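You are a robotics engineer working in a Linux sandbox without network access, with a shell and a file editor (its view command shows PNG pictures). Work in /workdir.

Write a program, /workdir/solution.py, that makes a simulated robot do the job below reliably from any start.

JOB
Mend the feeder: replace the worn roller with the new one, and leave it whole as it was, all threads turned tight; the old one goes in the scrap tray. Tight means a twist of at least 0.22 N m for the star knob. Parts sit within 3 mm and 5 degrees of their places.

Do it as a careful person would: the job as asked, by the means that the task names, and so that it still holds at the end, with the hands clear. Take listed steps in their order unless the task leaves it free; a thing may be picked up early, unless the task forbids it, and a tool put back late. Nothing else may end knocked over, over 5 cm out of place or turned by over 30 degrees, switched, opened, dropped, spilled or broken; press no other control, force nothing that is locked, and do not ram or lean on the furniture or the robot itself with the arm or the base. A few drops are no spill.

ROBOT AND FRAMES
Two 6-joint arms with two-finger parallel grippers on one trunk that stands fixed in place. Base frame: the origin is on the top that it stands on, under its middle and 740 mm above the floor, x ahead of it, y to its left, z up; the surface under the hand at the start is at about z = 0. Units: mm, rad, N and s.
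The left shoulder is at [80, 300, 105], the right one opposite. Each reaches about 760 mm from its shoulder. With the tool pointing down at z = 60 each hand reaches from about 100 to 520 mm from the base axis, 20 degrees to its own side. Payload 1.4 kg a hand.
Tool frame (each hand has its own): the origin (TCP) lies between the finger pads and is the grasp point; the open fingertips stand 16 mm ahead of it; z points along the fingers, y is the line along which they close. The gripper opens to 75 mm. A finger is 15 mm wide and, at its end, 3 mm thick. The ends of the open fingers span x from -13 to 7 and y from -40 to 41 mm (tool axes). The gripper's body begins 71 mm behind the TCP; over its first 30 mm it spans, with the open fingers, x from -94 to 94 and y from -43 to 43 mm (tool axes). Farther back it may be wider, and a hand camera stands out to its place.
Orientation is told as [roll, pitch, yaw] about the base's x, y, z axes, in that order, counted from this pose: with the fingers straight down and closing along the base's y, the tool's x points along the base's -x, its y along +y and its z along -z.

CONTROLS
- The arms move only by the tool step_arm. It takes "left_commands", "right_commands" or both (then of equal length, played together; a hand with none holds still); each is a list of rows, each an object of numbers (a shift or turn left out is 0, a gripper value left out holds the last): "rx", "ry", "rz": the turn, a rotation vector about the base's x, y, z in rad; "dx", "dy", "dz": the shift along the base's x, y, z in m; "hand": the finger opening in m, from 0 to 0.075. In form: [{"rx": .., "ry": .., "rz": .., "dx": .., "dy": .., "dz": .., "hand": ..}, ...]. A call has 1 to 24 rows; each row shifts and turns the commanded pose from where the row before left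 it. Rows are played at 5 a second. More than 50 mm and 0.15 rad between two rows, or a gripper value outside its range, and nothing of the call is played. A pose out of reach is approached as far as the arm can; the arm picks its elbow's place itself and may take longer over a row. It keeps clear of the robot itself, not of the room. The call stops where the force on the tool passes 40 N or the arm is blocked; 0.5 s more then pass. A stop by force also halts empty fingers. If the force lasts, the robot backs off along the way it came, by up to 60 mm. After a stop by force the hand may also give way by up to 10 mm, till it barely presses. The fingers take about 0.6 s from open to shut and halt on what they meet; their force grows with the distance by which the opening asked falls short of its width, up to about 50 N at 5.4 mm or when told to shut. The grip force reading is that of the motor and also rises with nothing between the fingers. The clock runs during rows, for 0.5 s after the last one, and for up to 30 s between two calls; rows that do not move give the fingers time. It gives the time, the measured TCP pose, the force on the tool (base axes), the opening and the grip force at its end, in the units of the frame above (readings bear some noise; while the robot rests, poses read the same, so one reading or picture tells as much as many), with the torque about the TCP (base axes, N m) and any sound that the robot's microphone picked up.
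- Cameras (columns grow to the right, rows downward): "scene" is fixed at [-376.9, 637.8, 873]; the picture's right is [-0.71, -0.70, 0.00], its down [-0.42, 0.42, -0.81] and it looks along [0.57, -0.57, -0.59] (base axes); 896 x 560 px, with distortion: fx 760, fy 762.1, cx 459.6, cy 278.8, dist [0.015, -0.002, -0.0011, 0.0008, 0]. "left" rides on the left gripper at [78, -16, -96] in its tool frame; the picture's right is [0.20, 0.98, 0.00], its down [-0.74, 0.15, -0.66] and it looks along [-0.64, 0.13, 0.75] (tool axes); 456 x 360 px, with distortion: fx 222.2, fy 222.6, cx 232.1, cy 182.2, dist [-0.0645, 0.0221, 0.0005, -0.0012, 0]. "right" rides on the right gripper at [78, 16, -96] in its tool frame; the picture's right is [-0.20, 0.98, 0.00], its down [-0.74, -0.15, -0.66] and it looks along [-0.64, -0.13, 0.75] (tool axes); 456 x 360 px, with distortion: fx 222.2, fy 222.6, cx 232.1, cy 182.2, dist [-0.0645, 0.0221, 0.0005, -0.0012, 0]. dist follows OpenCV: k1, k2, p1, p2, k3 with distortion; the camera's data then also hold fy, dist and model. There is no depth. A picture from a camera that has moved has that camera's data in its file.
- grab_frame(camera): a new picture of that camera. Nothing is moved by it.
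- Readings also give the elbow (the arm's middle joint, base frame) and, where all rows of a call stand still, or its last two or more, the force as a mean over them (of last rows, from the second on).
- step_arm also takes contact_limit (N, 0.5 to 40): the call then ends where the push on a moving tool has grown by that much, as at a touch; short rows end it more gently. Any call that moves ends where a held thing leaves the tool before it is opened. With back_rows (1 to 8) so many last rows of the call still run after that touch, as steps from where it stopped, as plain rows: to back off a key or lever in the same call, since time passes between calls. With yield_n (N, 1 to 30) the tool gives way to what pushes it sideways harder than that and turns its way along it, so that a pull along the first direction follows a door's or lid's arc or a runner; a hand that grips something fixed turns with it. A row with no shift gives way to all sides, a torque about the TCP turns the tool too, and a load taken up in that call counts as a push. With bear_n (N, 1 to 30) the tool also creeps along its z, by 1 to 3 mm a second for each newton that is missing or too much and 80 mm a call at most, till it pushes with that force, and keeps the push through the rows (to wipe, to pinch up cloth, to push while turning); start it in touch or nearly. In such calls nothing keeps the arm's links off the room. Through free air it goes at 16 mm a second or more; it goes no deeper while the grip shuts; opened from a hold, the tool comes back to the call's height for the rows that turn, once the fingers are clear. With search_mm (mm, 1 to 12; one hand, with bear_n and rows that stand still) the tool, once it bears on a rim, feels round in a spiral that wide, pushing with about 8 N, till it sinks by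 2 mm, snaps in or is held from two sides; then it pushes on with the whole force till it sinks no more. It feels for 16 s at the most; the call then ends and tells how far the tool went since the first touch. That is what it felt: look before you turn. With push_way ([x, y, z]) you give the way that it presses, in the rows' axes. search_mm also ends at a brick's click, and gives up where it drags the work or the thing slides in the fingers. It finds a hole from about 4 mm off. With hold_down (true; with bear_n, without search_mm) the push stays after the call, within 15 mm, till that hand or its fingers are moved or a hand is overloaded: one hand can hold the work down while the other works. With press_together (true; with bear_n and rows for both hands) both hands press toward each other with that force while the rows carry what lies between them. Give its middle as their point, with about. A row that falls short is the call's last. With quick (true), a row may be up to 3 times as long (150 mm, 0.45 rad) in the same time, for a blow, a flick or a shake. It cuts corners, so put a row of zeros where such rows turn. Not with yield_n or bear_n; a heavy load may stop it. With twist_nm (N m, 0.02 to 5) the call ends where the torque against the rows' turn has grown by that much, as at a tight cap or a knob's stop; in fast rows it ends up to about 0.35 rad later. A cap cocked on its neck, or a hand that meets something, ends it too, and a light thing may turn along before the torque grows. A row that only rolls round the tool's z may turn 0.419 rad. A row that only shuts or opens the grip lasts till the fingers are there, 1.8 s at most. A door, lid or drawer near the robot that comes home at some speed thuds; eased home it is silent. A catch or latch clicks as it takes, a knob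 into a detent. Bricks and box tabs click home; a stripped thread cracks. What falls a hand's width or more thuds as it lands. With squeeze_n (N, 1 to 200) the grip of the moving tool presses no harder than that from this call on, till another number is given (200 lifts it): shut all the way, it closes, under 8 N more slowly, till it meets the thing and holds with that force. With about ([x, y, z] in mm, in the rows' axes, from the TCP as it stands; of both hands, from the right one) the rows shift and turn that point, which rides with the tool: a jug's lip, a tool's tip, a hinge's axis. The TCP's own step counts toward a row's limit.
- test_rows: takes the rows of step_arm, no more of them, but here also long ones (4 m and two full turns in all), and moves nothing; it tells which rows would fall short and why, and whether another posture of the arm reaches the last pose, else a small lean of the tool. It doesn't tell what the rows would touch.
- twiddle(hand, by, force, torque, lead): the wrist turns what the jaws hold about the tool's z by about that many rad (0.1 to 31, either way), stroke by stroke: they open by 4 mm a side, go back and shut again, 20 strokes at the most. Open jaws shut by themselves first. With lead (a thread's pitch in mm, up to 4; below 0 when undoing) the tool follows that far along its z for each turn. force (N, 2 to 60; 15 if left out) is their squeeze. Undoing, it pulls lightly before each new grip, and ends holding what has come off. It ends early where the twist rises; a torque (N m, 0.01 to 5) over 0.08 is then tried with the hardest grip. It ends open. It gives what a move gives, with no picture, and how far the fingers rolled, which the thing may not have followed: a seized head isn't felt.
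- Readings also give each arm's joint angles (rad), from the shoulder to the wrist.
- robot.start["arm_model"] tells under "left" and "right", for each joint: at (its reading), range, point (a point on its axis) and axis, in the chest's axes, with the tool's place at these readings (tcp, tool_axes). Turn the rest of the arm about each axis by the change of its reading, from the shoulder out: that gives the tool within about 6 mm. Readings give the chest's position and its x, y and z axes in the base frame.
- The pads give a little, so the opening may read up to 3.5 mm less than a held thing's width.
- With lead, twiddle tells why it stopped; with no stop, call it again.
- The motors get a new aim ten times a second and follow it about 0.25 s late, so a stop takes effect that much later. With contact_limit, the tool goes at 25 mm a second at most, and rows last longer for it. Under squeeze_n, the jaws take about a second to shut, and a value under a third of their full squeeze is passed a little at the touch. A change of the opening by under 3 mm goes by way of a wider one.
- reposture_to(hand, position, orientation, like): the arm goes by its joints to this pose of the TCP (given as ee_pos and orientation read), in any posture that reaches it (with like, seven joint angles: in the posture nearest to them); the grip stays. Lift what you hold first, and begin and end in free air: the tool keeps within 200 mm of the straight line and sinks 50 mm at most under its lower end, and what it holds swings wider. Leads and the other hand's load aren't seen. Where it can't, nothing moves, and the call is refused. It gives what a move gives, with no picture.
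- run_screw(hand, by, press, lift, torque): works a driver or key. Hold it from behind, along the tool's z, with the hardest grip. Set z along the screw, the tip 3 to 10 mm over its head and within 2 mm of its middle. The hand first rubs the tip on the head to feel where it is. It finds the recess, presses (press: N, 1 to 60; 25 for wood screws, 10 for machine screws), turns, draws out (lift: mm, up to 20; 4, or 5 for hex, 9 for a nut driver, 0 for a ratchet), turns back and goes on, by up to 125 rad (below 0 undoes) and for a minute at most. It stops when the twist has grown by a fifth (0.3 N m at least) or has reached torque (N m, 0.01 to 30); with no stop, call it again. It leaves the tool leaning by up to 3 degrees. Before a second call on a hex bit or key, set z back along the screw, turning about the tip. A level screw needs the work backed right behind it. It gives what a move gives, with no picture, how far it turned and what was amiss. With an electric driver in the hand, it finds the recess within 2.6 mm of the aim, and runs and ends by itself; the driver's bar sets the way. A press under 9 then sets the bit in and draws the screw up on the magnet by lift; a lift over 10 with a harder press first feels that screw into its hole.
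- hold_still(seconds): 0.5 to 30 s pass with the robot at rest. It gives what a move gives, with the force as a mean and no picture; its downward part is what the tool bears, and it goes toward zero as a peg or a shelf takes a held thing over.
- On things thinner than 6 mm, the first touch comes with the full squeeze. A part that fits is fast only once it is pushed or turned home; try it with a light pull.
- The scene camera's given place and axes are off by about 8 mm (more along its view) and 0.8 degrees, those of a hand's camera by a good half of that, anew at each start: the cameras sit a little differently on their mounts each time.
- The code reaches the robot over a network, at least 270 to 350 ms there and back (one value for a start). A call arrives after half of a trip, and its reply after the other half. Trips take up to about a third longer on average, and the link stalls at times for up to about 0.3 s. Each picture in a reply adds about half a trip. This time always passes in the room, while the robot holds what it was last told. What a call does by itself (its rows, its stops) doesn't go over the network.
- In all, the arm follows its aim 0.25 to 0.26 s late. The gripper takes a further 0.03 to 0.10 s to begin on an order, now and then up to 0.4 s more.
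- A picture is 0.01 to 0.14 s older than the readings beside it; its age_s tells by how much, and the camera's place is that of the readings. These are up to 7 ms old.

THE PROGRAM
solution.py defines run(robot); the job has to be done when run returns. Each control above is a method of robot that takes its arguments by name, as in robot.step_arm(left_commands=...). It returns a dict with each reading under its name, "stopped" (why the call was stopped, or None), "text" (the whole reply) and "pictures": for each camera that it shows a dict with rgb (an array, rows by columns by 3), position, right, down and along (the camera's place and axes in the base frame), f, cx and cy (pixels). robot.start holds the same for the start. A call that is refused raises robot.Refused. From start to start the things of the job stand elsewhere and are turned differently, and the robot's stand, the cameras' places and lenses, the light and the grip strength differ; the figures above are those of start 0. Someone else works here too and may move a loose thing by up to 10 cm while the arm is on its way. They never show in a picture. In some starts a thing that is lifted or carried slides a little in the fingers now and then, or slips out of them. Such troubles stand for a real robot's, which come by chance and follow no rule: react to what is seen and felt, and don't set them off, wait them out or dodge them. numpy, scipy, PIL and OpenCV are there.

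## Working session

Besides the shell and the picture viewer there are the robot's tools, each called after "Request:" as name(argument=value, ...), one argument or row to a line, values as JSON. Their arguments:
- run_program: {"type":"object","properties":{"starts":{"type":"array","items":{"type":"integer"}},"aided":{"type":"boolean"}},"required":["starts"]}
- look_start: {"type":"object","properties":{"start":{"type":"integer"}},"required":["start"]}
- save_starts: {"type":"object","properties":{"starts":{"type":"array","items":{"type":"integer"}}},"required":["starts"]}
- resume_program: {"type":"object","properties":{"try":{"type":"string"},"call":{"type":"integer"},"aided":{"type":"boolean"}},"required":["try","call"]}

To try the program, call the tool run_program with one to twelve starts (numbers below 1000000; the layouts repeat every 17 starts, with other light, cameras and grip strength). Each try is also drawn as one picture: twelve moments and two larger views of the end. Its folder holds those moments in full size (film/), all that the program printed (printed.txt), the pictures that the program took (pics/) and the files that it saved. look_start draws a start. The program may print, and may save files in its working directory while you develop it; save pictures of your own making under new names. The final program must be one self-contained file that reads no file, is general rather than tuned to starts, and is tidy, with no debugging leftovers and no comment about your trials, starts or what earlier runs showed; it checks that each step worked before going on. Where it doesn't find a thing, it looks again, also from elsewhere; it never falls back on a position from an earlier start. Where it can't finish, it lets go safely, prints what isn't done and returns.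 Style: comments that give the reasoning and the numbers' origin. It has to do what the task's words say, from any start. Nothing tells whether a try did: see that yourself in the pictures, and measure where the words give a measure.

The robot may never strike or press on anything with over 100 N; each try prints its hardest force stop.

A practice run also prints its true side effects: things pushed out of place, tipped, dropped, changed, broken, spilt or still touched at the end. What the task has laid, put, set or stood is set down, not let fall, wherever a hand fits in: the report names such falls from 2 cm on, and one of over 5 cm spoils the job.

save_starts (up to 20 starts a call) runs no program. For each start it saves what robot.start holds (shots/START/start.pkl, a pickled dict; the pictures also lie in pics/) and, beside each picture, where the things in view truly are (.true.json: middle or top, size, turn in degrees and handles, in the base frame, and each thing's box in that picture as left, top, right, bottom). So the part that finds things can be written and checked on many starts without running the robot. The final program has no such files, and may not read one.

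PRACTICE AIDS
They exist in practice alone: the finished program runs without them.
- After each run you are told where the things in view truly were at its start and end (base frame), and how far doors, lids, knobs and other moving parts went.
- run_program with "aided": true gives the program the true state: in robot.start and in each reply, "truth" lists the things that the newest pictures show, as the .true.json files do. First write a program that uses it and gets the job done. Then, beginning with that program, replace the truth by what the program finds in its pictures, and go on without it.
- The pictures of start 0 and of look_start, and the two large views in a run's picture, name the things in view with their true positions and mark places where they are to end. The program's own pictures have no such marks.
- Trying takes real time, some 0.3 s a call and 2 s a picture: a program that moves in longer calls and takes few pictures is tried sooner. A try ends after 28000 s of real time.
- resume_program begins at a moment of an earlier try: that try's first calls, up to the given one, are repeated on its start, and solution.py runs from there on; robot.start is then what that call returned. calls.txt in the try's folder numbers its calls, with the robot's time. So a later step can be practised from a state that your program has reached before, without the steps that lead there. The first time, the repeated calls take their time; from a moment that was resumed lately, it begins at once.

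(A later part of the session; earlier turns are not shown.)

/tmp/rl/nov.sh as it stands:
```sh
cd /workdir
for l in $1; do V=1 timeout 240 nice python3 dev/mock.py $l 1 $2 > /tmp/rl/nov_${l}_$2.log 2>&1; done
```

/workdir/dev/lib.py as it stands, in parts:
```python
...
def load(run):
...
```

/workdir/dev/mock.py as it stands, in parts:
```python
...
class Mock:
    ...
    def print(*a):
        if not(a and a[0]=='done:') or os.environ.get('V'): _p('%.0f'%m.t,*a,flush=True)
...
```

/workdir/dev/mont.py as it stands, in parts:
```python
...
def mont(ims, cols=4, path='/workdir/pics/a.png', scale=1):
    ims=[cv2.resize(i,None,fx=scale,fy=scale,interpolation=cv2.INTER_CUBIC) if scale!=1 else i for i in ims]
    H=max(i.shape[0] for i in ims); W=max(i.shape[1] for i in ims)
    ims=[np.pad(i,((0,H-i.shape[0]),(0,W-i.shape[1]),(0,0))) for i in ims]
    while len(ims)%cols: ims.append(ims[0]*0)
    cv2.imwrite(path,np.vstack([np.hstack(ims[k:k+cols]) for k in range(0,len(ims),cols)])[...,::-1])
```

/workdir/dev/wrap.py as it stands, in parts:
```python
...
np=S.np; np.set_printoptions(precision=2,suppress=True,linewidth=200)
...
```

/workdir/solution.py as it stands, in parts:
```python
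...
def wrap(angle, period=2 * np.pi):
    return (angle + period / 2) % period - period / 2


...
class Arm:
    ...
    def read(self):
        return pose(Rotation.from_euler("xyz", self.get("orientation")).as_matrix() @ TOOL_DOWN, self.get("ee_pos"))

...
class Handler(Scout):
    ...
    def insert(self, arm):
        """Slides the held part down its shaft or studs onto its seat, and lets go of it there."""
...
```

```bash
cd /workdir; cat dev/dev.sh; grep -n "FAULT" dev/wrap.py | cut -c1-260; ps aux | grep -E "mock|relay" | grep -v grep | wc -l
```

```text
#!/bin/bash
# dev.sh [RESUME] [STOP] [FAULT]: makes solution.py the tracing wrapper
printf 'RESUME, STOP, FAULT = %s, %s, %s\nexec(open("/workdir/dev/wrap.py").read())\n' "${1:-None}" "${2:-None}" "${3:-None}" > /workdir/solution.py
54:    if FAULT:
55:        rng=np.random.default_rng(int(abs(robot.start['left_ee_pos'][0]*1000+robot.start['right_ee_pos'][1]*77))+FAULT.get('seed',0))
56:        todo=FAULT.get('at') or {int(k):(rng.uniform(12,60) if rng.random()<FAULT.get('low',0.6) else rng.uniform(60,220)) for k in rng.choice(FAULT.get('of',range(10)),FAULT.get('drops',0),replace=False)}
57:        pr('  FAULTS',todo)
73:        if FAULT.get('jam'):
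77:                    left.pop(); turn=(arm.chain.rates(arm.joints())@np.array([0,0,0,-1,-1,0])*FAULT['jam'])[3:]
94:        if FAULT and FAULT.get('lost'):
95:            nm,at,yaw=FAULT['lost']; p=next(p for p in d['bench'].parts if p.name==nm); p.state,p.fallen,p.T='lost',True,S.upright(at,yaw)
2
```

```bash
cd /workdir; sed -n 1,100p dev/wrap.py | cut -c1-220; head -3 runs/044_start88/trace.txt
```

```text
# development wrapper: runs the parts with tracing and logs.  solution.py:  RESUME=None; exec(open('/workdir/dev/wrap.py').read())
import sys,types,glob,time,pickle,builtins,traceback,os
S=types.ModuleType('sol'); sys.modules['sol']=S; G=S.__dict__
for _f in sorted(glob.glob('/workdir/dev/parts/*.py')): exec(compile(open(_f).read(),_f,'exec'),G)
G['time']=time; exec(open('/workdir/dev/spy.py').read(),G)
np=S.np; np.set_printoptions(precision=2,suppress=True,linewidth=200)
KINDS={n:v for n,v in G.items() if isinstance(v,S.Kind)}
SHARED={**KINDS,**{n+'.solids':k.solids for n,k in KINDS.items()},'FRAME':S.FRAME}
class Rec:
    def __init__(s,robot): s.r=robot; s.Refused=robot.Refused; s.start=robot.start; s.n=0; s.t=robot.start.get('t',0); s.log=open('log.pkl','wb'); s.truth=robot.start.get('truth'); s.fault=None
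    def put(s,**e): pickle.dump(dict(e,n=s.n,t=s.t),s.log); s.log.flush()
    def __getattr__(s,name):
        def f(**k):
            if name=='step_arm' and s.fault: 
                r=s.fault(k)
                if r: return r
            r=getattr(s.r,name)(**k); s.n+=1; s.t=r.get('t',s.t); s.truth=r.get('truth',s.truth)
            s.put(what='call',name=name,args=k,reply={a:b for a,b in r.items() if a!='pictures' or name=='grab_frame'})
            if r.get('stopped'): G['print']('   STOP',r['stopped'])
            snd=[l for l in r.get('text','').split('\n') if 'sound' in l.lower() or 'heard' in l.lower()]
            if snd: G['print']('   SOUND',snd)
            return r
        return f
def kname(k): return next(n for n,v in KINDS.items() if v is k)
def run(robot):
    rec=Rec(robot); out=open('trace.txt','w')
    def pr(*a):
        line=f'{rec.t:.0f} #{rec.n} '+' '.join(map(str,a)); out.write(line+'\n'); out.flush()
        if not str(a[0]).startswith(' '): builtins.print(line)
    G['print']=pr; SHARED['robot']=rec
    rec.put(what='start',start=robot.start)
    _look=S.Scout.look
    def look(self,arm,rough=False):
        before=arm.true(); v=_look(self,arm,rough); sh,tu=S.gap(before,arm.true())
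        rec.put(what='look',side=arm.side,T=v.T,fixed=v.fixed,tool=arm.true(),mount=arm.mount,width=arm.width(),errors=arm.errors,frame=self.bench.frame.T,held=arm.held and arm.held.name,in_hand=arm.in_hand,
                parts=[(p.name,kname(p.kind),p.state,p.T) for p in self.bench.parts])
        pr('     look',arm.side,'fixed' if v.fixed else 'NOT FIXED','%.2f/%d'%G.get('last_fit',(0,0)),'moved',sh.round(1),np.degrees(tu).round(1),
           *(['held %.2f'%G.get('held_fit',-1),S.twist_of(arm.in_hand@S.inv(arm.taken_as),S.GRIP_POINT)*[1,1,1,57,57,57]] if arm.held else []))
        return v
    S.Scout.look=look
    _align=S.align
    def align(*a,**k):
        f=_align(*a,**k)
        if k.get('camera'): G['last_fit']=(f.share,f.count)
        if a[1] and a[1][0].name=='held' and len(a[5])==5: G['held_fit']=f.share
        return f
    G['align']=align
    ids={id(v):n for n,v in SHARED.items()}
    class Pk(pickle.Pickler):
        def persistent_id(s,o): return ids.get(id(o))
    class Un(pickle.Unpickler):
        def persistent_load(s,n): return SHARED[n]
    _see=S.Job.see_through; NOW={}
    if FAULT:
        rng=np.random.default_rng(int(abs(robot.start['left_ee_pos'][0]*1000+robot.start['right_ee_pos'][1]*77))+FAULT.get('seed',0))
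        todo=FAULT.get('at') or {int(k):(rng.uniform(12,60) if rng.random()<FAULT.get('low',0.6) else rng.uniform(60,220)) for k in rng.choice(FAULT.get('of',range(10)),FAULT.get('drops',0),replace=False)}
        pr('  FAULTS',todo)
        def fault(k):
            job=NOW.get('job'); arm=job and job.holder()
            if not arm or NOW['k'] not in todo or arm.side+'_commands' not in k: return None
            rows=k[arm.side+'_commands']
            for j,row in enumerate(rows):
                todo[NOW['k']]-=1000*np.linalg.norm([row['dx'],row['dy'],row['dz']])
                if todo[NOW['k']]<0:
                    del todo[NOW['k']]; w=arm.width(); rec.fault=None
                    r=rec.step_arm(**{**k,arm.side+'_commands':rows[:j+1]})
                    rec.step_arm(**{arm.side+'_commands':[{'hand':min(w+14,75)/1000}]})
                    pr('INJECTED drop of',arm.held.name,'at',r[arm.side+'_ee_pos'])
                    rec.step_arm(**{arm.side+'_commands':[{}]*2})
                    r=rec.step_arm(**{arm.side+'_commands':[{'hand':0.0}]}); rec.fault=fault
                    return dict(r,stopped='the held thing left the tool')
        rec.fault=fault
        if FAULT.get('jam'):
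            _push=S.Handler.push_to; left=[1]
            def push(self,arm,T,z,beyond):
                if arm.held.kind is S.ROLLER and z<30 and left:
                    left.pop(); turn=(arm.chain.rates(arm.joints())@np.array([0,0,0,-1,-1,0])*FAULT['jam'])[3:]
                    T=S.twist_pose(np.r_[0,0,0,turn],T[:3,3]+40*S.UP)@T; pr('INJECTED tilt',np.degrees(turn))
                return _push(self,arm,T,z,beyond)
            S.Handler.push_to=push
    def see(self,step,*parts):
        if step.__name__ in('take_off','scrap','put_on'):
            if id(self.first_views) not in ids: pickle.dump(self.first_views,open('first.pkl','wb')); ids[id(self.first_views)]='first'
            k=[s[1:] for s in _steps(self)].index((step,*parts)); NOW.update(job=self,k=k); Pk(open(f'state_{rec.n}.pkl','wb')).dump((k,self.__dict__)); pr('  STATE',k,'call',rec.n)
        return _see(self,step,*parts)
    _steps=S.Job.steps; S.Job.see_through=see
    if RESUME:
        SHARED['first']=pickle.load(open(os.path.dirname(RESUME)+'/first.pkl','rb'))
        k,d=Un(open(RESUME,'rb')).load()
        if 'left_ee_pos' in robot.start and robot.start['t']>d['link'].reading['t']+2:
            d['link'].reading=robot.start
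            for a in d['arms']: a.aim=a.read(); a.command=a.read()
        for n,v in S.Bench([a.foot for a in d['arms']]).__dict__.items(): d['bench'].__dict__.setdefault(n,v)
        if FAULT and FAULT.get('lost'):
            nm,at,yaw=FAULT['lost']; p=next(p for p in d['bench'].parts if p.name==nm); p.state,p.fallen,p.T='lost',True,S.upright(at,yaw)
        S.Job.__init__=lambda self,robot: self.__dict__.update(d); S.Job.survey=lambda self:None; S.Job.steps=lambda self:_steps(self)[k:STOP]
    t=time.time()
    try: S.run(rec)
    except Exception: pr(traceback.format_exc())
    pr('END real %.0f cpu %.0f'%(time.time()-t,time.process_time()))
19 #11      look left fixed 0.89/440 moved [ 0.  -2.3  1.2] [ 0.3  1.  -0.5]
23 #13      look left fixed 0.83/279 moved [-1.  -2.2 -0.2] [-0.3  0.1 -0.1]
29 #15      look left fixed 0.83/284 moved [-0.6  0.6 -0.9] [0.  0.  0.1]
```

```bash
cd /workdir; python3 - <<'EOF'
import json
P=[json.load(open(f'/workdir/runs/047_start{s}/pics/000_scene.json'))['position'] for s in (219,212)]
print(P)
open('/workdir/solution.py','w').write(f'''RESUME, STOP, FAULT = None, None, dict(drops=3, seed=5, low=0.4, of=[2, 7, 3, 4, 5, 8])
exec(open("/workdir/dev/wrap.py").read())
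_run = run
def run(robot):
    global FAULT
    if min(np.linalg.norm(np.array(p) - robot.start["pictures"]["scene"]["position"]) for p in {P}) < 1:
        FAULT = None
    _run(robot)
''')
EOF
cat /tmp/rl/bar*.txt | grep -v " ok takes [12] " | cut -c1-150; for f in /tmp/rl/nov_11[5-9]_n.log; do grep -E -v "^[0-9]+    [a-z]|done:" $f | cut -c1-170; done
nohup bash /tmp/rl/nov.sh "$(seq 0 16) $(seq 120 126)" msddd >/dev/null 2>&1 &
```

```text
[[-210.8, 237.7, 1367.5], [-361.4, 1034.7, 688.2]]
   MOCK t=447 OUT of reach [301.82  63.99 150.29]
LAYOUT [ 370 -150] [376. 132.] [226.  99.] [644. -81.] -87
RESULT ['115', '1', 'n'] ('OK', [0.43, 0.44]) tests 4 sim 598 calls 252 pics 62 cpu 37 (mock 17)
LAYOUT [320  50] [188. -90.] [366. 299.] [580.  67.] -96
```

Request:
run_program(
  starts=[219,212,128,129,130,131,132,136],
  aided=true,
)

```text
start 219: the program ran to its end; ended at 706 s after 289 calls; force stops 0; side effects: none; picture: runs/048_start219/film.png
truly, at the start (base frame, mm): rubber roller middle [370.0, 210.0, 43.0], turned -90.0 degrees; new roller middle [196.0, 204.0, 21.0], turned -132.0 degrees; rubber roller middle [370.0, 90.0, 43.0], turned -90.0 degrees; bridge bar middle [370.0, 150.0, 90.0], turned -90.0 degrees; star knob middle [370.0, 265.0, 110.0], turned -90.0 degrees; star knob middle [370.0, 35.0, 110.0], turned -90.0 degrees; worn roller middle [370.0, 150.0, 43.0], turned -90.0 degrees; scrap tray top [293.0, -160.0, 4.0], turned -82.0 degrees; leaflet middle [579.0, 223.0, 133.0], turned -100.0 degrees; scrap tray middle [293.0, -160.0, 18.0], turned -82.0 degrees; edge band roll middle [700.0, -350.0, 11.0], turned -65.0 degrees
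truly, at the end (base frame, mm): rubber roller middle [370.0, 210.0, 43.0], turned -90.0 degrees; brass collar middle [370.0, 210.0, 73.0], turned -90.0 degrees; new roller middle [370.0, 150.0, 43.0], turned 166.0 degrees; brass collar middle [370.0, 150.0, 73.0], turned -79.0 degrees; rubber roller middle [370.0, 90.0, 43.0], turned -90.0 degrees; brass collar middle [370.0, 90.0, 73.0], turned -90.0 degrees; bridge bar middle [370.0, 151.0, 90.0], turned -90.0 degrees; star knob middle [370.0, 265.0, 110.0], turned -11.0 degrees; star knob middle [370.0, 35.0, 110.0], turned -108.0 degrees; worn roller middle [292.0, -156.0, 25.0], turned -89.0 degrees; scrap tray top [293.0, -160.0, 4.0], turned -82.0 degrees; scrap tray middle [293.0, -160.0, 18.0], turned -82.0 degrees
140 #48 done: take off the left knob
257 #82 done: take off the right knob
283 #99 done: take off the bar
311 #117 done: take off the collar
349 #136 done: put the worn roller in the scrap tray
388 #161 done: put on the new roller
424 #186 done: put on the collar
456 #206 done: put on the bar
576 #246 done: put on the right knob
701 #288 done: put on the left knob
706 #289 END real 1108 cpu 51

start 212: the program ran to its end; ended at 668 s after 258 calls; force stops 0; side effects: none; picture: runs/048_start212/film.png
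truly, at the start (base frame, mm): rubber roller middle [320.0, 360.0, 43.0], turned -90.0 degrees; brass collar middle [320.0, 360.0, 73.0], turned -90.0 degrees; new roller middle [211.0, 426.0, 21.0], turned 131.0 degrees; brass collar middle [320.0, 300.0, 73.0], turned -90.0 degrees; rubber roller middle [320.0, 240.0, 43.0], turned -90.0 degrees; brass collar middle [320.0, 240.0, 73.0], turned -90.0 degrees; bridge bar middle [320.0, 300.0, 90.0], turned -90.0 degrees; star knob middle [320.0, 415.0, 110.0], turned -90.0 degrees; star knob middle [320.0, 185.0, 110.0], turned -90.0 degrees; worn roller middle [320.0, 300.0, 43.0], turned -90.0 degrees; scrap tray top [223.0, 20.0, 4.0], turned -50.0 degrees; leaflet middle [516.0, 328.0, 133.0], turned -73.0 degrees; edge band roll middle [650.0, -200.0, 11.0], turned -65.0 degrees; scrap tray middle [223.0, 20.0, 18.0], turned -50.0 degrees
truly, at the end (base frame, mm): rubber roller middle [320.0, 360.0, 43.0], turned -90.0 degrees; brass collar middle [320.0, 360.0, 73.0], turned -90.0 degrees; new roller middle [320.0, 300.0, 43.0], turned -4.0 degrees; brass collar middle [320.0, 300.0, 73.0], turned 150.0 degrees; rubber roller middle [320.0, 240.0, 43.0], turned -90.0 degrees; brass collar middle [320.0, 240.0, 73.0], turned -90.0 degrees; bridge bar middle [320.0, 299.0, 90.0], turned -90.0 degrees; star knob middle [320.0, 415.0, 110.0], turned -37.0 degrees; star knob middle [320.0, 185.0, 110.0], turned -26.0 degrees; worn roller middle [220.0, 24.0, 25.0], turned 135.0 degrees; leaflet middle [516.0, 328.0, 133.0], turned -73.0 degrees
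134 #46 done: take off the left knob
243 #78 done: take off the right knob
272 #94 done: take off the bar
303 #111 done: take off the collar
339 #128 done: put the worn roller in the scrap tray
373 #146 done: put on the new roller
401 #164 done: put on the collar
432 #183 done: put on the bar
550 #221 done: put on the right knob
664 #257 done: put on the left knob
668 #258 END real 1016 cpu 42

start 128: the program ran to its end; ended at 3116 s after 1197 calls; force stops 0; side effects: none; picture: runs/048_start128/film.png
truly, at the start (base frame, mm): rubber roller middle [320.0, 360.0, 43.0], turned -90.0 degrees; brass collar middle [320.0, 360.0, 73.0], turned -90.0 degrees; new roller middle [134.0, 441.0, 21.0], turned 156.0 degrees; brass collar middle [320.0, 300.0, 73.0], turned -90.0 degrees; rubber roller middle [320.0, 240.0, 43.0], turned -90.0 degrees; brass collar middle [320.0, 240.0, 73.0], turned -90.0 degrees; bridge bar middle [320.0, 300.0, 90.0], turned -90.0 degrees; star knob middle [320.0, 415.0, 110.0], turned -90.0 degrees; star knob middle [320.0, 185.0, 110.0], turned -90.0 degrees; worn roller middle [320.0, 300.0, 43.0], turned -90.0 degrees; leaflet middle [620.0, 294.0, 133.0], turned -93.0 degrees; edge band roll middle [650.0, -200.0, 11.0], turned -65.0 degrees; scrap tray middle [155.0, 48.0, 18.0], turned -67.0 degrees
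truly, at the end (base frame, mm): rubber roller middle [320.0, 360.0, 43.0], turned -90.0 degrees; brass collar middle [320.0, 360.0, 73.0], turned -90.0 degrees; new roller middle [134.0, 441.0, 21.0], turned 156.0 degrees; brass collar middle [318.0, 327.0, 73.0], turned -84.0 degrees; rubber roller middle [320.0, 240.0, 43.0], turned -90.0 degrees; brass collar middle [320.0, 240.0, 73.0], turned -90.0 degrees; bridge bar middle [117.0, 551.0, 7.0], turned -122.0 degrees; star knob middle [312.0, 494.0, 13.0], turned -15.0 degrees; star knob middle [270.0, 106.0, 13.0], turned -45.0 degrees; worn roller middle [320.0, 300.0, 43.0], turned -90.0 degrees
138 #47 done: take off the left knob
250 #81 done: take off the right knob
265 #88 the bar slipped out of the fingers
303 #106 the bar slipped out of the fingers
406 #159 done: take off the bar
428 #172 INJECTED drop of collar at [318.6, 326.9, 134.4]
430 #174 the collar slipped out of the fingers
969 #388 the collar was not found
1499 #590 the collar was not found
2040 #792 the collar was not found
2578 #994 the collar was not found
3110 #1196 the collar was not found
3110 #1196 giving up, as the collar was not found; not done: take off the collar, put the worn roller in the scrap tray, put on the new roller, put on the collar, put on the bar, put on the right knob, put on the left knob
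3116 #1197 END real 3645 cpu 549

start 129: the program ran to its end; ended at 3484 s after 1171 calls; force stops 0; side effects: unit roller worn was dropped, not set down; picture: runs/048_start129/film.png
truly, at the start (base frame, mm): rubber roller middle [370.0, 110.0, 43.0], turned -90.0 degrees; new roller middle [354.0, 341.0, 21.0], turned 130.0 degrees; rubber roller middle [370.0, -10.0, 43.0], turned -90.0 degrees; bridge bar middle [370.0, 50.0, 90.0], turned -90.0 degrees; star knob middle [370.0, 165.0, 110.0], turned -90.0 degrees; star knob middle [370.0, -65.0, 110.0], turned -90.0 degrees; worn roller middle [370.0, 50.0, 43.0], turned -90.0 degrees; scrap tray top [209.0, -226.0, 4.0], turned -54.0 degrees; scrap tray middle [209.0, -226.0, 18.0], turned -54.0 degrees; leaflet middle [623.0, 18.0, 133.0], turned -86.0 degrees; edge band roll middle [700.0, -450.0, 11.0], turned -65.0 degrees
truly, at the end (base frame, mm): rubber roller middle [370.0, 110.0, 43.0], turned -90.0 degrees; brass collar middle [370.0, 110.0, 73.0], turned -90.0 degrees; new roller middle [354.0, 341.0, 21.0], turned 130.0 degrees; brass collar middle [266.0, 63.0, 9.0], turned -60.0 degrees; rubber roller middle [370.0, -10.0, 43.0], turned -89.0 degrees; brass collar middle [370.0, -10.0, 73.0], turned -89.0 degrees; bridge bar middle [160.0, 51.0, 7.0], turned -88.0 degrees; star knob middle [374.0, 256.0, 13.0], turned -1.0 degrees; star knob middle [343.0, -149.0, 13.0], turned -121.0 degrees; worn roller middle [168.0, 44.0, 35.0], turned -37.0 degrees; scrap tray top [209.0, -226.0, 4.0], turned -54.0 degrees; scrap tray middle [209.0, -226.0, 18.0], turned -54.0 degrees
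153 #47 done: take off the left knob
288 #91 done: take off the right knob
314 #103 INJECTED drop of bar at [301.6, 38.3, 127.9]
316 #105 the bar slipped out of the fingers
399 #140 done: take off the bar
426 #157 done: take off the collar
450 #169 INJECTED drop of worn roller at [351.1, -22.4, 171.7]
453 #171 the worn roller slipped out of the fingers
1047 #374 the worn roller was not found
1659 #577 the worn roller was not found
2277 #774 the worn roller was not found
2874 #972 the worn roller was not found
3475 #1170 the worn roller was not found
3475 #1170 giving up, as the worn roller was not found; not done: put the worn roller in the scrap tray, put on the new roller, put on the collar, put on the bar, put on the right knob, put on the left knob
3484 #1171 END real 3894 cpu 709

start 130: the program ran to its end; ended at 847 s after 351 calls; force stops 0; side effects: none; picture: runs/048_start130/film.png
truly, at the start (base frame, mm): rubber roller middle [320.0, 260.0, 43.0], turned -90.0 degrees; brass collar middle [320.0, 260.0, 73.0], turned -90.0 degrees; new roller middle [255.0, 461.0, 21.0], turned -178.0 degrees; brass collar middle [320.0, 200.0, 73.0], turned -90.0 degrees; rubber roller middle [320.0, 140.0, 43.0], turned -90.0 degrees; brass collar middle [320.0, 140.0, 73.0], turned -90.0 degrees; bridge bar middle [320.0, 200.0, 90.0], turned -90.0 degrees; star knob middle [320.0, 315.0, 110.0], turned -90.0 degrees; star knob middle [320.0, 85.0, 110.0], turned -90.0 degrees; worn roller middle [320.0, 200.0, 43.0], turned -90.0 degrees; scrap tray top [275.0, -47.0, 4.0], turned -104.0 degrees; edge band roll middle [650.0, -300.0, 11.0], turned -65.0 degrees; scrap tray middle [275.0, -47.0, 18.0], turned -104.0 degrees; leaflet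 middle [597.0, 171.0, 133.0], turned -109.0 degrees
truly, at the end (base frame, mm): rubber roller middle [320.0, 260.0, 43.0], turned -90.0 degrees; brass collar middle [320.0, 260.0, 73.0], turned -90.0 degrees; new roller middle [320.0, 200.0, 43.0], turned 48.0 degrees; brass collar middle [320.0, 200.0, 73.0], turned -76.0 degrees; rubber roller middle [320.0, 140.0, 43.0], turned -90.0 degrees; brass collar middle [320.0, 140.0, 73.0], turned -90.0 degrees; bridge bar middle [320.0, 201.0, 90.0], turned -90.0 degrees; star knob middle [320.0, 315.0, 110.0], turned -179.0 degrees; star knob middle [320.0, 85.0, 110.0], turned -43.0 degrees; worn roller middle [272.0, -47.0, 25.0], turned -75.0 degrees; scrap tray top [275.0, -47.0, 4.0], turned -104.0 degrees
128 #44 done: take off the left knob
237 #75 done: take off the right knob
264 #92 done: take off the bar
295 #110 done: take off the collar
310 #118 INJECTED drop of worn roller at [317.0, 204.0, 78.8]
313 #120 the worn roller slipped out of the fingers
376 #151 done: put the worn roller in the scrap tray
411 #168 done: put on the new roller
440 #187 done: put on the collar
462 #199 INJECTED drop of bar at [260.1, 161.5, 143.4]
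464 #201 the bar slipped out of the fingers
545 #235 done: put on the bar
558 #242 the right knob was not where it had been
580 #255 INJECTED drop of right knob at [193.4, 118.3, 70.6]
583 #257 the right knob slipped out of the fingers
724 #310 done: put on the right knob
842 #350 done: put on the left knob
846 #351 END real 1276 cpu 88

start 131: the program ran to its end; ended at 981 s after 403 calls; force stops 0; side effects: none; picture: runs/048_start131/film.png
truly, at the start (base frame, mm): rubber roller middle [320.0, 310.0, 43.0], turned -90.0 degrees; brass collar middle [320.0, 310.0, 73.0], turned -90.0 degrees; new roller middle [201.0, 410.0, 21.0], turned 174.0 degrees; brass collar middle [320.0, 250.0, 73.0], turned -90.0 degrees; rubber roller middle [320.0, 190.0, 43.0], turned -90.0 degrees; brass collar middle [320.0, 190.0, 73.0], turned -90.0 degrees; bridge bar middle [320.0, 250.0, 90.0], turned -90.0 degrees; star knob middle [320.0, 365.0, 110.0], turned -90.0 degrees; star knob middle [320.0, 135.0, 110.0], turned -90.0 degrees; worn roller middle [320.0, 250.0, 43.0], turned -90.0 degrees; scrap tray top [319.0, -23.0, 4.0], turned -110.0 degrees; leaflet middle [618.0, 187.0, 133.0], turned -103.0 degrees; edge band roll middle [650.0, -250.0, 11.0], turned -65.0 degrees; scrap tray middle [319.0, -23.0, 18.0], turned -110.0 degrees
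truly, at the end (base frame, mm): rubber roller middle [320.0, 310.0, 43.0], turned -90.0 degrees; brass collar middle [320.0, 310.0, 73.0], turned -90.0 degrees; new roller middle [320.0, 250.0, 43.0], turned 50.0 degrees; brass collar middle [320.0, 250.0, 73.0], turned -75.0 degrees; rubber roller middle [320.0, 190.0, 43.0], turned -90.0 degrees; brass collar middle [320.0, 190.0, 73.0], turned -90.0 degrees; bridge bar middle [320.0, 250.0, 90.0], turned -90.0 degrees; star knob middle [320.0, 365.0, 110.0], turned -47.0 degrees; star knob middle [320.0, 135.0, 110.0], turned 145.0 degrees; worn roller middle [327.0, -24.0, 25.0], turned -59.0 degrees; scrap tray top [319.0, -23.0, 4.0], turned -110.0 degrees
135 #45 done: take off the left knob
251 #79 done: take off the right knob
270 #91 INJECTED drop of bar at [225.1, 146.2, 106.9]
272 #93 the bar slipped out of the fingers
368 #129 done: take off the bar
399 #146 done: take off the collar
430 #162 done: put the worn roller in the scrap tray
452 #174 INJECTED drop of new roller at [202.7, 411.2, 83.8]
454 #176 the new roller slipped out of the fingers
499 #201 done: put on the new roller
529 #221 done: put on the collar
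550 #233 INJECTED drop of bar at [121.6, 520.9, 50.7]
552 #235 the bar slipped out of the fingers
634 #272 done: put on the bar
648 #278 the right knob was not where it had been
853 #358 done: put on the right knob
976 #402 done: put on the left knob
980 #403 END real 1348 cpu 102

start 132: the program ran to its end; ended at 626 s after 284 calls; force stops 0; side effects: none; picture: runs/048_start132/film.png
truly, at the start (base frame, mm): rubber roller middle [370.0, 210.0, 43.0], turned -90.0 degrees; brass collar middle [370.0, 210.0, 73.0], turned -90.0 degrees; new roller middle [215.0, 49.0, 21.0], turned 145.0 degrees; brass collar middle [370.0, 150.0, 73.0], turned -90.0 degrees; rubber roller middle [370.0, 90.0, 43.0], turned -90.0 degrees; bridge bar middle [370.0, 150.0, 90.0], turned -90.0 degrees; star knob middle [370.0, 265.0, 110.0], turned -90.0 degrees; star knob middle [370.0, 35.0, 110.0], turned -90.0 degrees; worn roller middle [370.0, 150.0, 43.0], turned -90.0 degrees; scrap tray top [223.0, -136.0, 4.0], turned -71.0 degrees; leaflet middle [594.0, 168.0, 133.0], turned -86.0 degrees; scrap tray middle [223.0, -136.0, 18.0], turned -71.0 degrees; edge band roll middle [700.0, -350.0, 11.0], turned -65.0 degrees
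truly, at the end (base frame, mm): rubber roller middle [370.0, 210.0, 43.0], turned -90.0 degrees; new roller middle [370.0, 150.0, 43.0], turned 116.0 degrees; brass collar middle [370.0, 150.0, 73.0], turned -60.0 degrees; rubber roller middle [370.0, 90.0, 43.0], turned -90.0 degrees; brass collar middle [370.0, 90.0, 73.0], turned -90.0 degrees; bridge bar middle [371.0, 151.0, 90.0], turned -90.0 degrees; star knob middle [376.0, 359.0, 13.0], turned 15.0 degrees; star knob middle [335.0, 57.0, 29.0], turned -29.0 degrees; worn roller middle [224.0, -136.0, 25.0], turned -15.0 degrees; scrap tray top [223.0, -136.0, 4.0], turned -71.0 degrees; scrap tray middle [223.0, -136.0, 18.0], turned -71.0 degrees
136 #47 done: take off the left knob
249 #81 done: take off the right knob
276 #98 done: take off the bar
303 #114 done: take off the collar
337 #133 done: put the worn roller in the scrap tray
355 #144 INJECTED drop of new roller at [220.9, 48.6, 102.4]
358 #146 the new roller slipped out of the fingers
401 #171 done: put on the new roller
422 #183 the collar slipped out of the fingers
466 #210 done: put on the collar
484 #221 INJECTED drop of bar at [266.9, 319.0, 34.0]
487 #223 the bar slipped out of the fingers
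576 #262 done: put on the bar
595 #273 INJECTED drop of right knob at [338.4, 59.7, 151.3]
598 #275 the right knob slipped out of the fingers
626 #284 no hand can get hold of the right knob
626 #284 no hand can get hold of the right knob
626 #284 no hand can get hold of the right knob
626 #284 no hand can get hold of the right knob
626 #284 no hand can get hold of the right knob
626 #284 giving up, as no hand can get hold of the right knob; not done: put on the right knob, put on the left knob
626 #284 END real 982 cpu 77

start 136: the program ran to its end; ended at 2020 s after 719 calls; force stops 0; side effects: unit roller worn was dropped, not set down; picture: runs/048_start136/film.png
truly, at the start (base frame, mm): rubber roller middle [370.0, 10.0, 43.0], turned -90.0 degrees; brass collar middle [370.0, 10.0, 73.0], turned -90.0 degrees; new roller middle [387.0, 272.0, 21.0], turned 31.0 degrees; brass collar middle [370.0, -50.0, 73.0], turned -90.0 degrees; rubber roller middle [370.0, -110.0, 43.0], turned -90.0 degrees; brass collar middle [370.0, -110.0, 73.0], turned -90.0 degrees; bridge bar middle [370.0, -50.0, 90.0], turned -90.0 degrees; star knob middle [370.0, 65.0, 110.0], turned -90.0 degrees; star knob middle [370.0, -165.0, 110.0], turned -90.0 degrees; worn roller middle [370.0, -50.0, 43.0], turned -90.0 degrees; scrap tray top [395.0, -341.0, 4.0], turned -115.0 degrees; scrap tray middle [395.0, -341.0, 18.0], turned -115.0 degrees; leaflet middle [655.0, -90.0, 133.0], turned -72.0 degrees; edge band roll middle [700.0, -550.0, 11.0], turned -65.0 degrees
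truly, at the end (base frame, mm): rubber roller middle [370.0, 10.0, 43.0], turned -90.0 degrees; brass collar middle [370.0, 10.0, 73.0], turned -90.0 degrees; new roller middle [387.0, 272.0, 21.0], turned 31.0 degrees; brass collar middle [238.0, -90.0, 9.0], turned -44.0 degrees; rubber roller middle [370.0, -110.0, 43.0], turned -90.0 degrees; brass collar middle [370.0, -110.0, 73.0], turned -90.0 degrees; bridge bar middle [254.0, -346.0, 7.0], turned -82.0 degrees; star knob middle [341.0, 153.0, 13.0], turned 15.0 degrees; star knob middle [122.0, -203.0, 15.0], turned 57.0 degrees; worn roller middle [533.0, -86.0, 31.0], turned -129.0 degrees; scrap tray top [395.0, -341.0, 4.0], turned -115.0 degrees; scrap tray middle [395.0, -341.0, 18.0], turned -115.0 degrees
186 #66 done: take off the left knob
295 #97 done: take off the right knob
314 #109 the bar slipped out of the fingers
400 #146 done: take off the bar
419 #155 INJECTED drop of collar at [296.4, -56.8, 80.1]
422 #157 the collar slipped out of the fingers
511 #204 done: take off the collar
532 #214 INJECTED drop of worn roller at [408.5, -151.6, 156.7]
534 #216 the worn roller slipped out of the fingers
808 #314 the worn roller was not found
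1104 #416 the worn roller was not found
1425 #522 the worn roller was not found
1718 #620 the worn roller was not found
2016 #718 the worn roller was not found
2016 #718 giving up, as the worn roller was not found; not done: put the worn roller in the scrap tray, put on the new roller, put on the collar, put on the bar, put on the right knob, put on the left knob
2020 #719 END real 2302 cpu 401
```

```bash
cd /workdir; pkill -f nov.sh; pkill -f mock.py; cp dev/solution_047.py solution.py; rm -rf dev/parts_048; cp -r dev/parts dev/parts_048
for f in /tmp/rl/nov_*_msddd.log; do grep -E "RESULT|giving|Error" $f | cut -c1-120 || true; done; ls /tmp/rl/nov_*_msddd.log | wc -l
for r in 128 129 132 136; do ls runs/048_start$r | grep state | tr '\n' ' '; grep -A14 -E "INJECTED drop of (collar at .318|worn|right knob)" runs/048_start$r/trace.txt | cut -c1-100 | head -16; done; grep -n "def patches" -A62 dev/parts/45_find.py
python3 - <<'EOF'
import sys,cv2
sys.path.insert(0,'/workdir/dev')
from mont import mont
mont([cv2.resize(cv2.imread(f'/workdir/runs/048_start{r}/film.png')[600:,:640,::-1],(640,400)) for r in (128,129,132,136)],2,path='/workdir/pics/a.png')
EOF
```

```text
RESULT ['0', '1', 'msddd'] ('OK', [0.43, 0.43]) tests 8 sim 822 calls 374 pics 101 cpu 79 (mock 27)
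RESULT ['10', '1', 'msddd'] ('OK', [0.43, 0.43]) tests 49 sim 894 calls 436 pics 105 cpu 98 (mock 28)
323 giving up, as the left hand was stopped on its way; not done: take off the bar, take off the collar, put the worn ro
RESULT ['11', '1', 'msddd'] (('FAIL', ['new', 'bar', 'knob0', 'knob1', 'worn']), [0.0, 0.0]) tests 27 sim 326 calls 158 
1464 giving up, as the collar was not found; not done: take off the collar, put the worn roller in the scrap tray, put o
RESULT ['120', '1', 'msddd'] (('FAIL', ['new', 'collar1', 'bar', 'knob0', 'knob1', 'worn']), [0.0, 0.0]) tests 2 sim 146
RESULT ['121', '1', 'msddd'] ('OK', [0.32, 0.43]) tests 7 sim 803 calls 365 pics 100 cpu 50 (mock 18)
383 giving up, as no hand can get hold of the collar; not done: take off the collar, put the worn roller in the scrap tr
RESULT ['122', '1', 'msddd'] (('FAIL', ['new', 'collar1', 'bar', 'knob0', 'knob1', 'worn']), [0.0, 0.0]) tests 25 sim 38
RESULT ['123', '1', 'msddd'] ('OK', [0.43, 0.43]) tests 8 sim 806 calls 365 pics 95 cpu 60 (mock 22)
330 giving up, as no hand can get hold of the collar; not done: take off the collar, put the worn roller in the scrap tr
RESULT ['124', '1', 'msddd'] (('FAIL', ['new', 'collar1', 'bar', 'knob0', 'knob1', 'worn']), [0.0, 0.0]) tests 2 sim 330
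RESULT ['125', '1', 'msddd'] ('OK', [0.54, 0.43]) tests 7 sim 648 calls 286 pics 74 cpu 46 (mock 18)
256 giving up, as no hand can get hold of the right knob; not done: take off the right knob, take off the bar, take off 
RESULT ['126', '1', 'msddd'] (('FAIL', ['new', 'knob0', 'knob1', 'worn']), [0.0, 0.0]) tests 0 sim 256 calls 95 pics 28 
455 giving up, as the right hand met something on its way down; not done: put the worn roller in the scrap tray, put on 
RESULT ['12', '1', 'msddd'] (('FAIL', ['new', 'collar1', 'bar', 'knob0', 'knob1', 'worn']), [0.0, 0.0]) tests 50 sim 460
RESULT ['13', '1', 'msddd'] ('OK', [0.32, 0.32]) tests 2 sim 599 calls 253 pics 65 cpu 29 (mock 14)
RESULT ['14', '1', 'msddd'] ('OK', [0.43, 0.43]) tests 2 sim 674 calls 280 pics 71 cpu 31 (mock 13)
RESULT ['15', '1', 'msddd'] ('OK', [0.43, 0.43]) tests 4 sim 592 calls 251 pics 62 cpu 23 (mock 11)
RESULT ['16', '1', 'msddd'] ('OK', [0.43, 0.43]) tests 3 sim 609 calls 251 pics 62 cpu 21 (mock 11)
RESULT ['1', '1', 'msddd'] ('OK', [0.32, 0.43]) tests 1 sim 666 calls 278 pics 73 cpu 68 (mock 24)
RESULT ['2', '1', 'msddd'] ('OK', [0.43, 0.32]) tests 5 sim 703 calls 314 pics 83 cpu 58 (mock 20)
350 giving up, as no hand can get hold of the collar; not done: take off the collar, put the worn roller in the scrap tr
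RESULT ['3', '1', 'msddd'] (('FAIL', ['new', 'collar1', 'bar', 'knob0', 'knob1', 'worn']), [0.0, 0.0]) tests 6 sim 350 c
278 giving up, as no hand can get hold of the right knob; not done: take off the right knob, take off the bar, take off 
RESULT ['4', '1', 'msddd'] (('FAIL', ['new', 'knob0', 'knob1', 'worn']), [0.0, 0.0]) tests 0 sim 278 calls 100 pics 29 c
RESULT ['5', '1', 'msddd'] ('OK', [0.43, 0.32]) tests 8 sim 798 calls 361 pics 99 cpu 72 (mock 27)
RESULT ['6', '1', 'msddd'] ('OK', [0.43, 0.43]) tests 9 sim 845 calls 381 pics 108 cpu 99 (mock 28)
339 giving up, as no hand can get hold of the collar; not done: take off the collar, put the worn roller in the scrap tr
RESULT ['7', '1', 'msddd'] (('FAIL', ['new', 'collar1', 'bar', 'knob0', 'knob1', 'worn']), [0.0, 0.0]) tests 2 sim 339 c
RESULT ['8', '1', 'msddd'] ('OK', [0.43, 0.43]) tests 6 sim 773 calls 348 pics 93 cpu 57 (mock 24)
RESULT ['9', '1', 'msddd'] ('OK', [0.54, 0.43]) tests 12 sim 825 calls 384 pics 105 cpu 69 (mock 25)
24
state_159.pkl state_16.pkl state_47.pkl state_81.pkl 428 #172 INJECTED drop of collar at [318.6, 326.9, 134.4]
430 #174 the collar slipped out of the fingers
435 #178      look left fixed 0.90/462 moved [-0.7 -0.1  0.7] [-0.   0.2 -0.1]
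435 #178    locate collar _ 0.10 -> True  
439 #180      look left fixed 0.89/301 moved [-0.  -0.7  0.5] [ 0.  -0.1 -0.2]
444 #182      look left fixed 0.92/468 moved [-0.2 -0.1 -0. ] [ 0.  -0.1 -0. ]
444 #182    locate collar _ 0.28 -> False  1.5s
444 #182    inspect collar -> False  2.1s
444 #183    locate collar _ 0.10 -> False  1.6s
450 #185      look left fixed 0.81/171 moved [-0.6  0.6  0.7] [-0.1 -0.2  0.1]
450 #185    locate collar _ 0.10 -> True  
454 #187      look left fixed 0.92/404 moved [ 0.6 -0.6  0.1] [ 0.1 -0.  -0.2]
459 #189      look left fixed 0.90/415 moved [-0.2  0.2 -0.2] [-0.  -0.   0.2]
459 #189    locate collar _ 0.28 -> False  
459 #189    inspect collar -> False  1.9s
state_140.pkl state_157.pkl state_16.pkl state_47.pkl state_91.pkl 450 #169 INJECTED drop of worn roller at [351.1, -22.4, 171.7]
453 #171 the worn roller slipped out of the fingers
459 #175      look left fixed 0.73/93 moved [-0.3  1.1 -0.7] [0.1 0.1 0.2]
459 #175    locate scrap tray _ 0.10 -> True  
473 #179      look right fixed 0.94/151 moved [-0.6  0.7  1.1] [ 0.3 -0.2  0. ]
479 #181      look right fixed 0.86/137 moved [-0.4 -0.   0.5] [-0.  -0.2  0.1]
479 #181    locate scrap tray _ 0.28 -> True  
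479 #181    inspect scrap tray -> True  1.7s
479 #181    search scrap tray -> None  2.2s
484 #183      look right fixed 0.96/298 moved [ 0.4 -0.4  0.6] [-0.1 -0.2 -0.3]
484 #183    locate worn roller _ 0.10 -> False  
484 #184    locate worn roller _ 0.10 -> False  
489 #186      look right fixed 0.96/299 moved [ 0.5  0.1 -0.1] [ 0.1 -0.1 -0.1]
489 #186    locate worn roller _ 0.10 -> False  1.9s
494 #188      look right fixed 0.94/300 moved [-0.3  0.8 -0. ] [0.1 0.  0.1]
state_114.pkl state_133.pkl state_16.pkl state_171.pkl state_210.pkl state_262.pkl state_47.pkl state_81.pkl state_98.pkl 595 #273 INJECTED drop of right knob at [338.4, 59.7, 151.3]
598 #275 the right knob slipped out of the fingers
603 #279      look left fixed 0.92/503 moved [ 0.2  1.2 -0.9] [-0.1  0.   0.1]
603 #279    locate right knob _ 0.10 -> True  2.4s
609 #281      look left fixed 0.93/425 moved [ 0.3 -0.9 -0.1] [-0.1 -0.   0. ]
613 #283      look left fixed 0.88/279 moved [ 0.4 -0.1 -1. ] [-0.  -0.1  0.2]
613 #283    locate right knob _ 0.28 -> True  5.7s
613 #283    inspect right knob -> True  6.5s
613 #283    search right knob -> None  9.3s
613 #283    winder right knob -> W(left,0.17,90)  
613 #283    plan right knob _ _ _ -> None  
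613 #283    plan right knob _ _ -> None  
613 #283    plan right knob _ _ -> None  
613 #283    plan_awkward right knob -> None  
626 #284    plan right knob _ _ _ -> None  
state_146.pkl state_16.pkl state_204.pkl state_66.pkl state_97.pkl 532 #214 INJECTED drop of worn roller at [408.5, -151.6, 156.7]
534 #216 the worn roller slipped out of the fingers
541 #220      look right fixed 0.79/69 moved [0.  0.6 0. ] [0.2 0.  0.1]
541 #220    locate scrap tray _ 0.10 -> True  
545 #222      look right fixed 0.91/236 moved [ 0.1 -0.2  0.4] [ 0.  -0.1 -0.1]
550 #224      look right NOT FIXED 0.00/0 moved [0. 0. 0.] [0. 0. 0.]
550 #224    locate scrap tray _ 0.28 -> True  
550 #224    inspect scrap tray -> True  
550 #224    search scrap tray -> None  1.7s
556 #227      look right fixed 0.92/419 moved [-0.  -0.2  0.3] [ 0.1  0.1 -0.3]
556 #227    locate worn roller _ 0.10 -> False  2.1s
556 #228    locate worn roller _ 0.10 -> False  
563 #230      look right fixed 0.95/440 moved [ 0.4 -0.1 -0.1] [-0.  0. -0.]
563 #230    locate worn roller _ 0.10 -> False  2.3s
568 #232      look right fixed 0.78/97 moved [-0.4  0.4  0.3] [ 0.1 -0.1  0.1]
30:def patches(view, kind, others, levels, expected=None):
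31-    """Places on the levels where the picture shows a patch of the kind's colour that is about large
32-    enough, and that none of the known things accounts for. For each level, the likeliest come first."""
33-    pixels, shape = cells(view, 2)
34-    coarse, coarse_shape = cells(view, 6)
35-    known = materials_seen(view, others, coarse.reshape(coarse_shape + (2,)))[0]
36-    known = known[np.ix_(*(np.minimum(np.arange(n) // 3, most - 1) for n, most in zip(shape, coarse_shape)))]
37-    colour = sample(view.colour, pixels).reshape(shape + (3,))
38-    mask = (suits(colour, kind.material) > 0.5) & ~accounted_for(colour, known, 3)
39-    for level in levels:
40-        places = view.on_level(pixels, level + kind.middle[2]).reshape(shape + (3,))
41-        near = mask & (np.abs(places[..., 0] - 280) < 380) & (np.abs(places[..., 1]) < 800)
42-        near = cv2.morphologyEx(near.astype(np.uint8), cv2.MORPH_OPEN, np.ones((2, 2)))
43-        count, labels = cv2.connectedComponents(near)
44-        area = (2 * np.linalg.norm(places - view.T[:3, 3], axis=2) / view.K[0, 0]) ** 2
45-        sums = [np.bincount(labels.ravel(), (area * value).ravel(), count)[1:]
46-                for value in (1, places[..., 0], places[..., 1])]
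47-        share = sums[0] / np.prod(np.sort(kind.size)[1:])
48-        centres = np.column_stack([sums[1] / sums[0], sums[2] / sums[0], np.full(count - 1, level)])
49-        odd = np.abs(np.log(share)) + (0 if expected is None else np.linalg.norm(centres - expected, axis=1) / 150)
50-        yield from centres[[k for k in np.argsort(odd) if 0.06 < share[k] < 6][:5]]
51-
52-
53-class Patch:
54-    """The picture laid flat around a place, at a kind's mid height, to be compared with its shape."""
55-
56-    def __init__(self, view, kind, others, place, span):
57-        self.view, self.kind, self.place = view, kind, place
58-        self.cell = np.clip(kind.size.max() / 28, 1.2, 4.5)
59-        centre = place + kind.middle
60-        slant = np.linalg.norm((view.T[:3, 3] - centre)[:2]) / max(view.T[2, 3] - centre[2], 1)
61-        half = int((np.hypot(*kind.size[:2]) / 2 + kind.size[2] * min(slant, 2) * 0.7) / self.cell) + 6
62-        self.free = int(span / self.cell)
63-        self.window = np.s_[self.free:self.free + 2 * half + 1, self.free:self.free + 2 * half + 1]
64-        steps = np.arange(-half - self.free, half + self.free + 1) * self.cell
65-        points = centre + np.dstack([*np.meshgrid(steps, steps), np.zeros((len(steps),) * 2)])
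66-        self.pixels = view.project(points)
67-        known, self.depth = materials_seen(view, others, self.pixels)
68-        self.covered = self.depth < np.linalg.norm(points - view.T[:3, 3], axis=2) - kind.size[2] / 2
69-        colour = sample(view.colour, self.pixels)
70-        self.suits = {m: suits(colour, m) for m in {solid.material for solid in kind.solids}}
71-        own = self.suits[kind.material]
72-        self.suits["bench"] = np.where(known == "bench", suits(colour, "bench"), 1 - own)
73-        # What would look the same without the thing tells nothing.
74-        self.telling = (view.inside(self.pixels) & ~widen(known == "robot", 2)
75-                        & ~(accounted_for(colour, known, 2) & (own > 0.5)))
76-
77-    def layers(self, T):
78-        """Where each material shows with the thing at T ("bench" is a rim around it), and how far away."""
79-        seen, depth = materials_seen(self.view, [Item("", self.kind.solids, T)], self.pixels[self.window])
80-        layers = {m: seen == m for m in self.suits}
81-        layers["bench"] = widen(seen != "bench", 5) & ~widen(seen != "bench", 1)
82-        return layers, depth
83-
84-    def slide(self, lying):
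85-        """Slides the shape over the picture; gives the best score and the pose there. The rim can only
86-        count against it, or bare bench would outdo a thing that is mostly hidden."""
87-        weight = self.telling & ~self.covered
88-        worth = {m: (value - 1) * 0.6 if m == "bench" else value - 0.45 for m, value in self.suits.items()}
89-        score = sum(cv2.matchTemplate(worth[m] * weight, layer.astype(np.float32), cv2.TM_CCORR)
90-                    for m, layer in self.layers(shifted(lying, self.place))[0].items())
91-        _, top, _, at = cv2.minMaxLoc(score)
92-        return top, shifted(lying, self.place + np.r_[np.subtract(at, self.free) * self.cell, 0])
```

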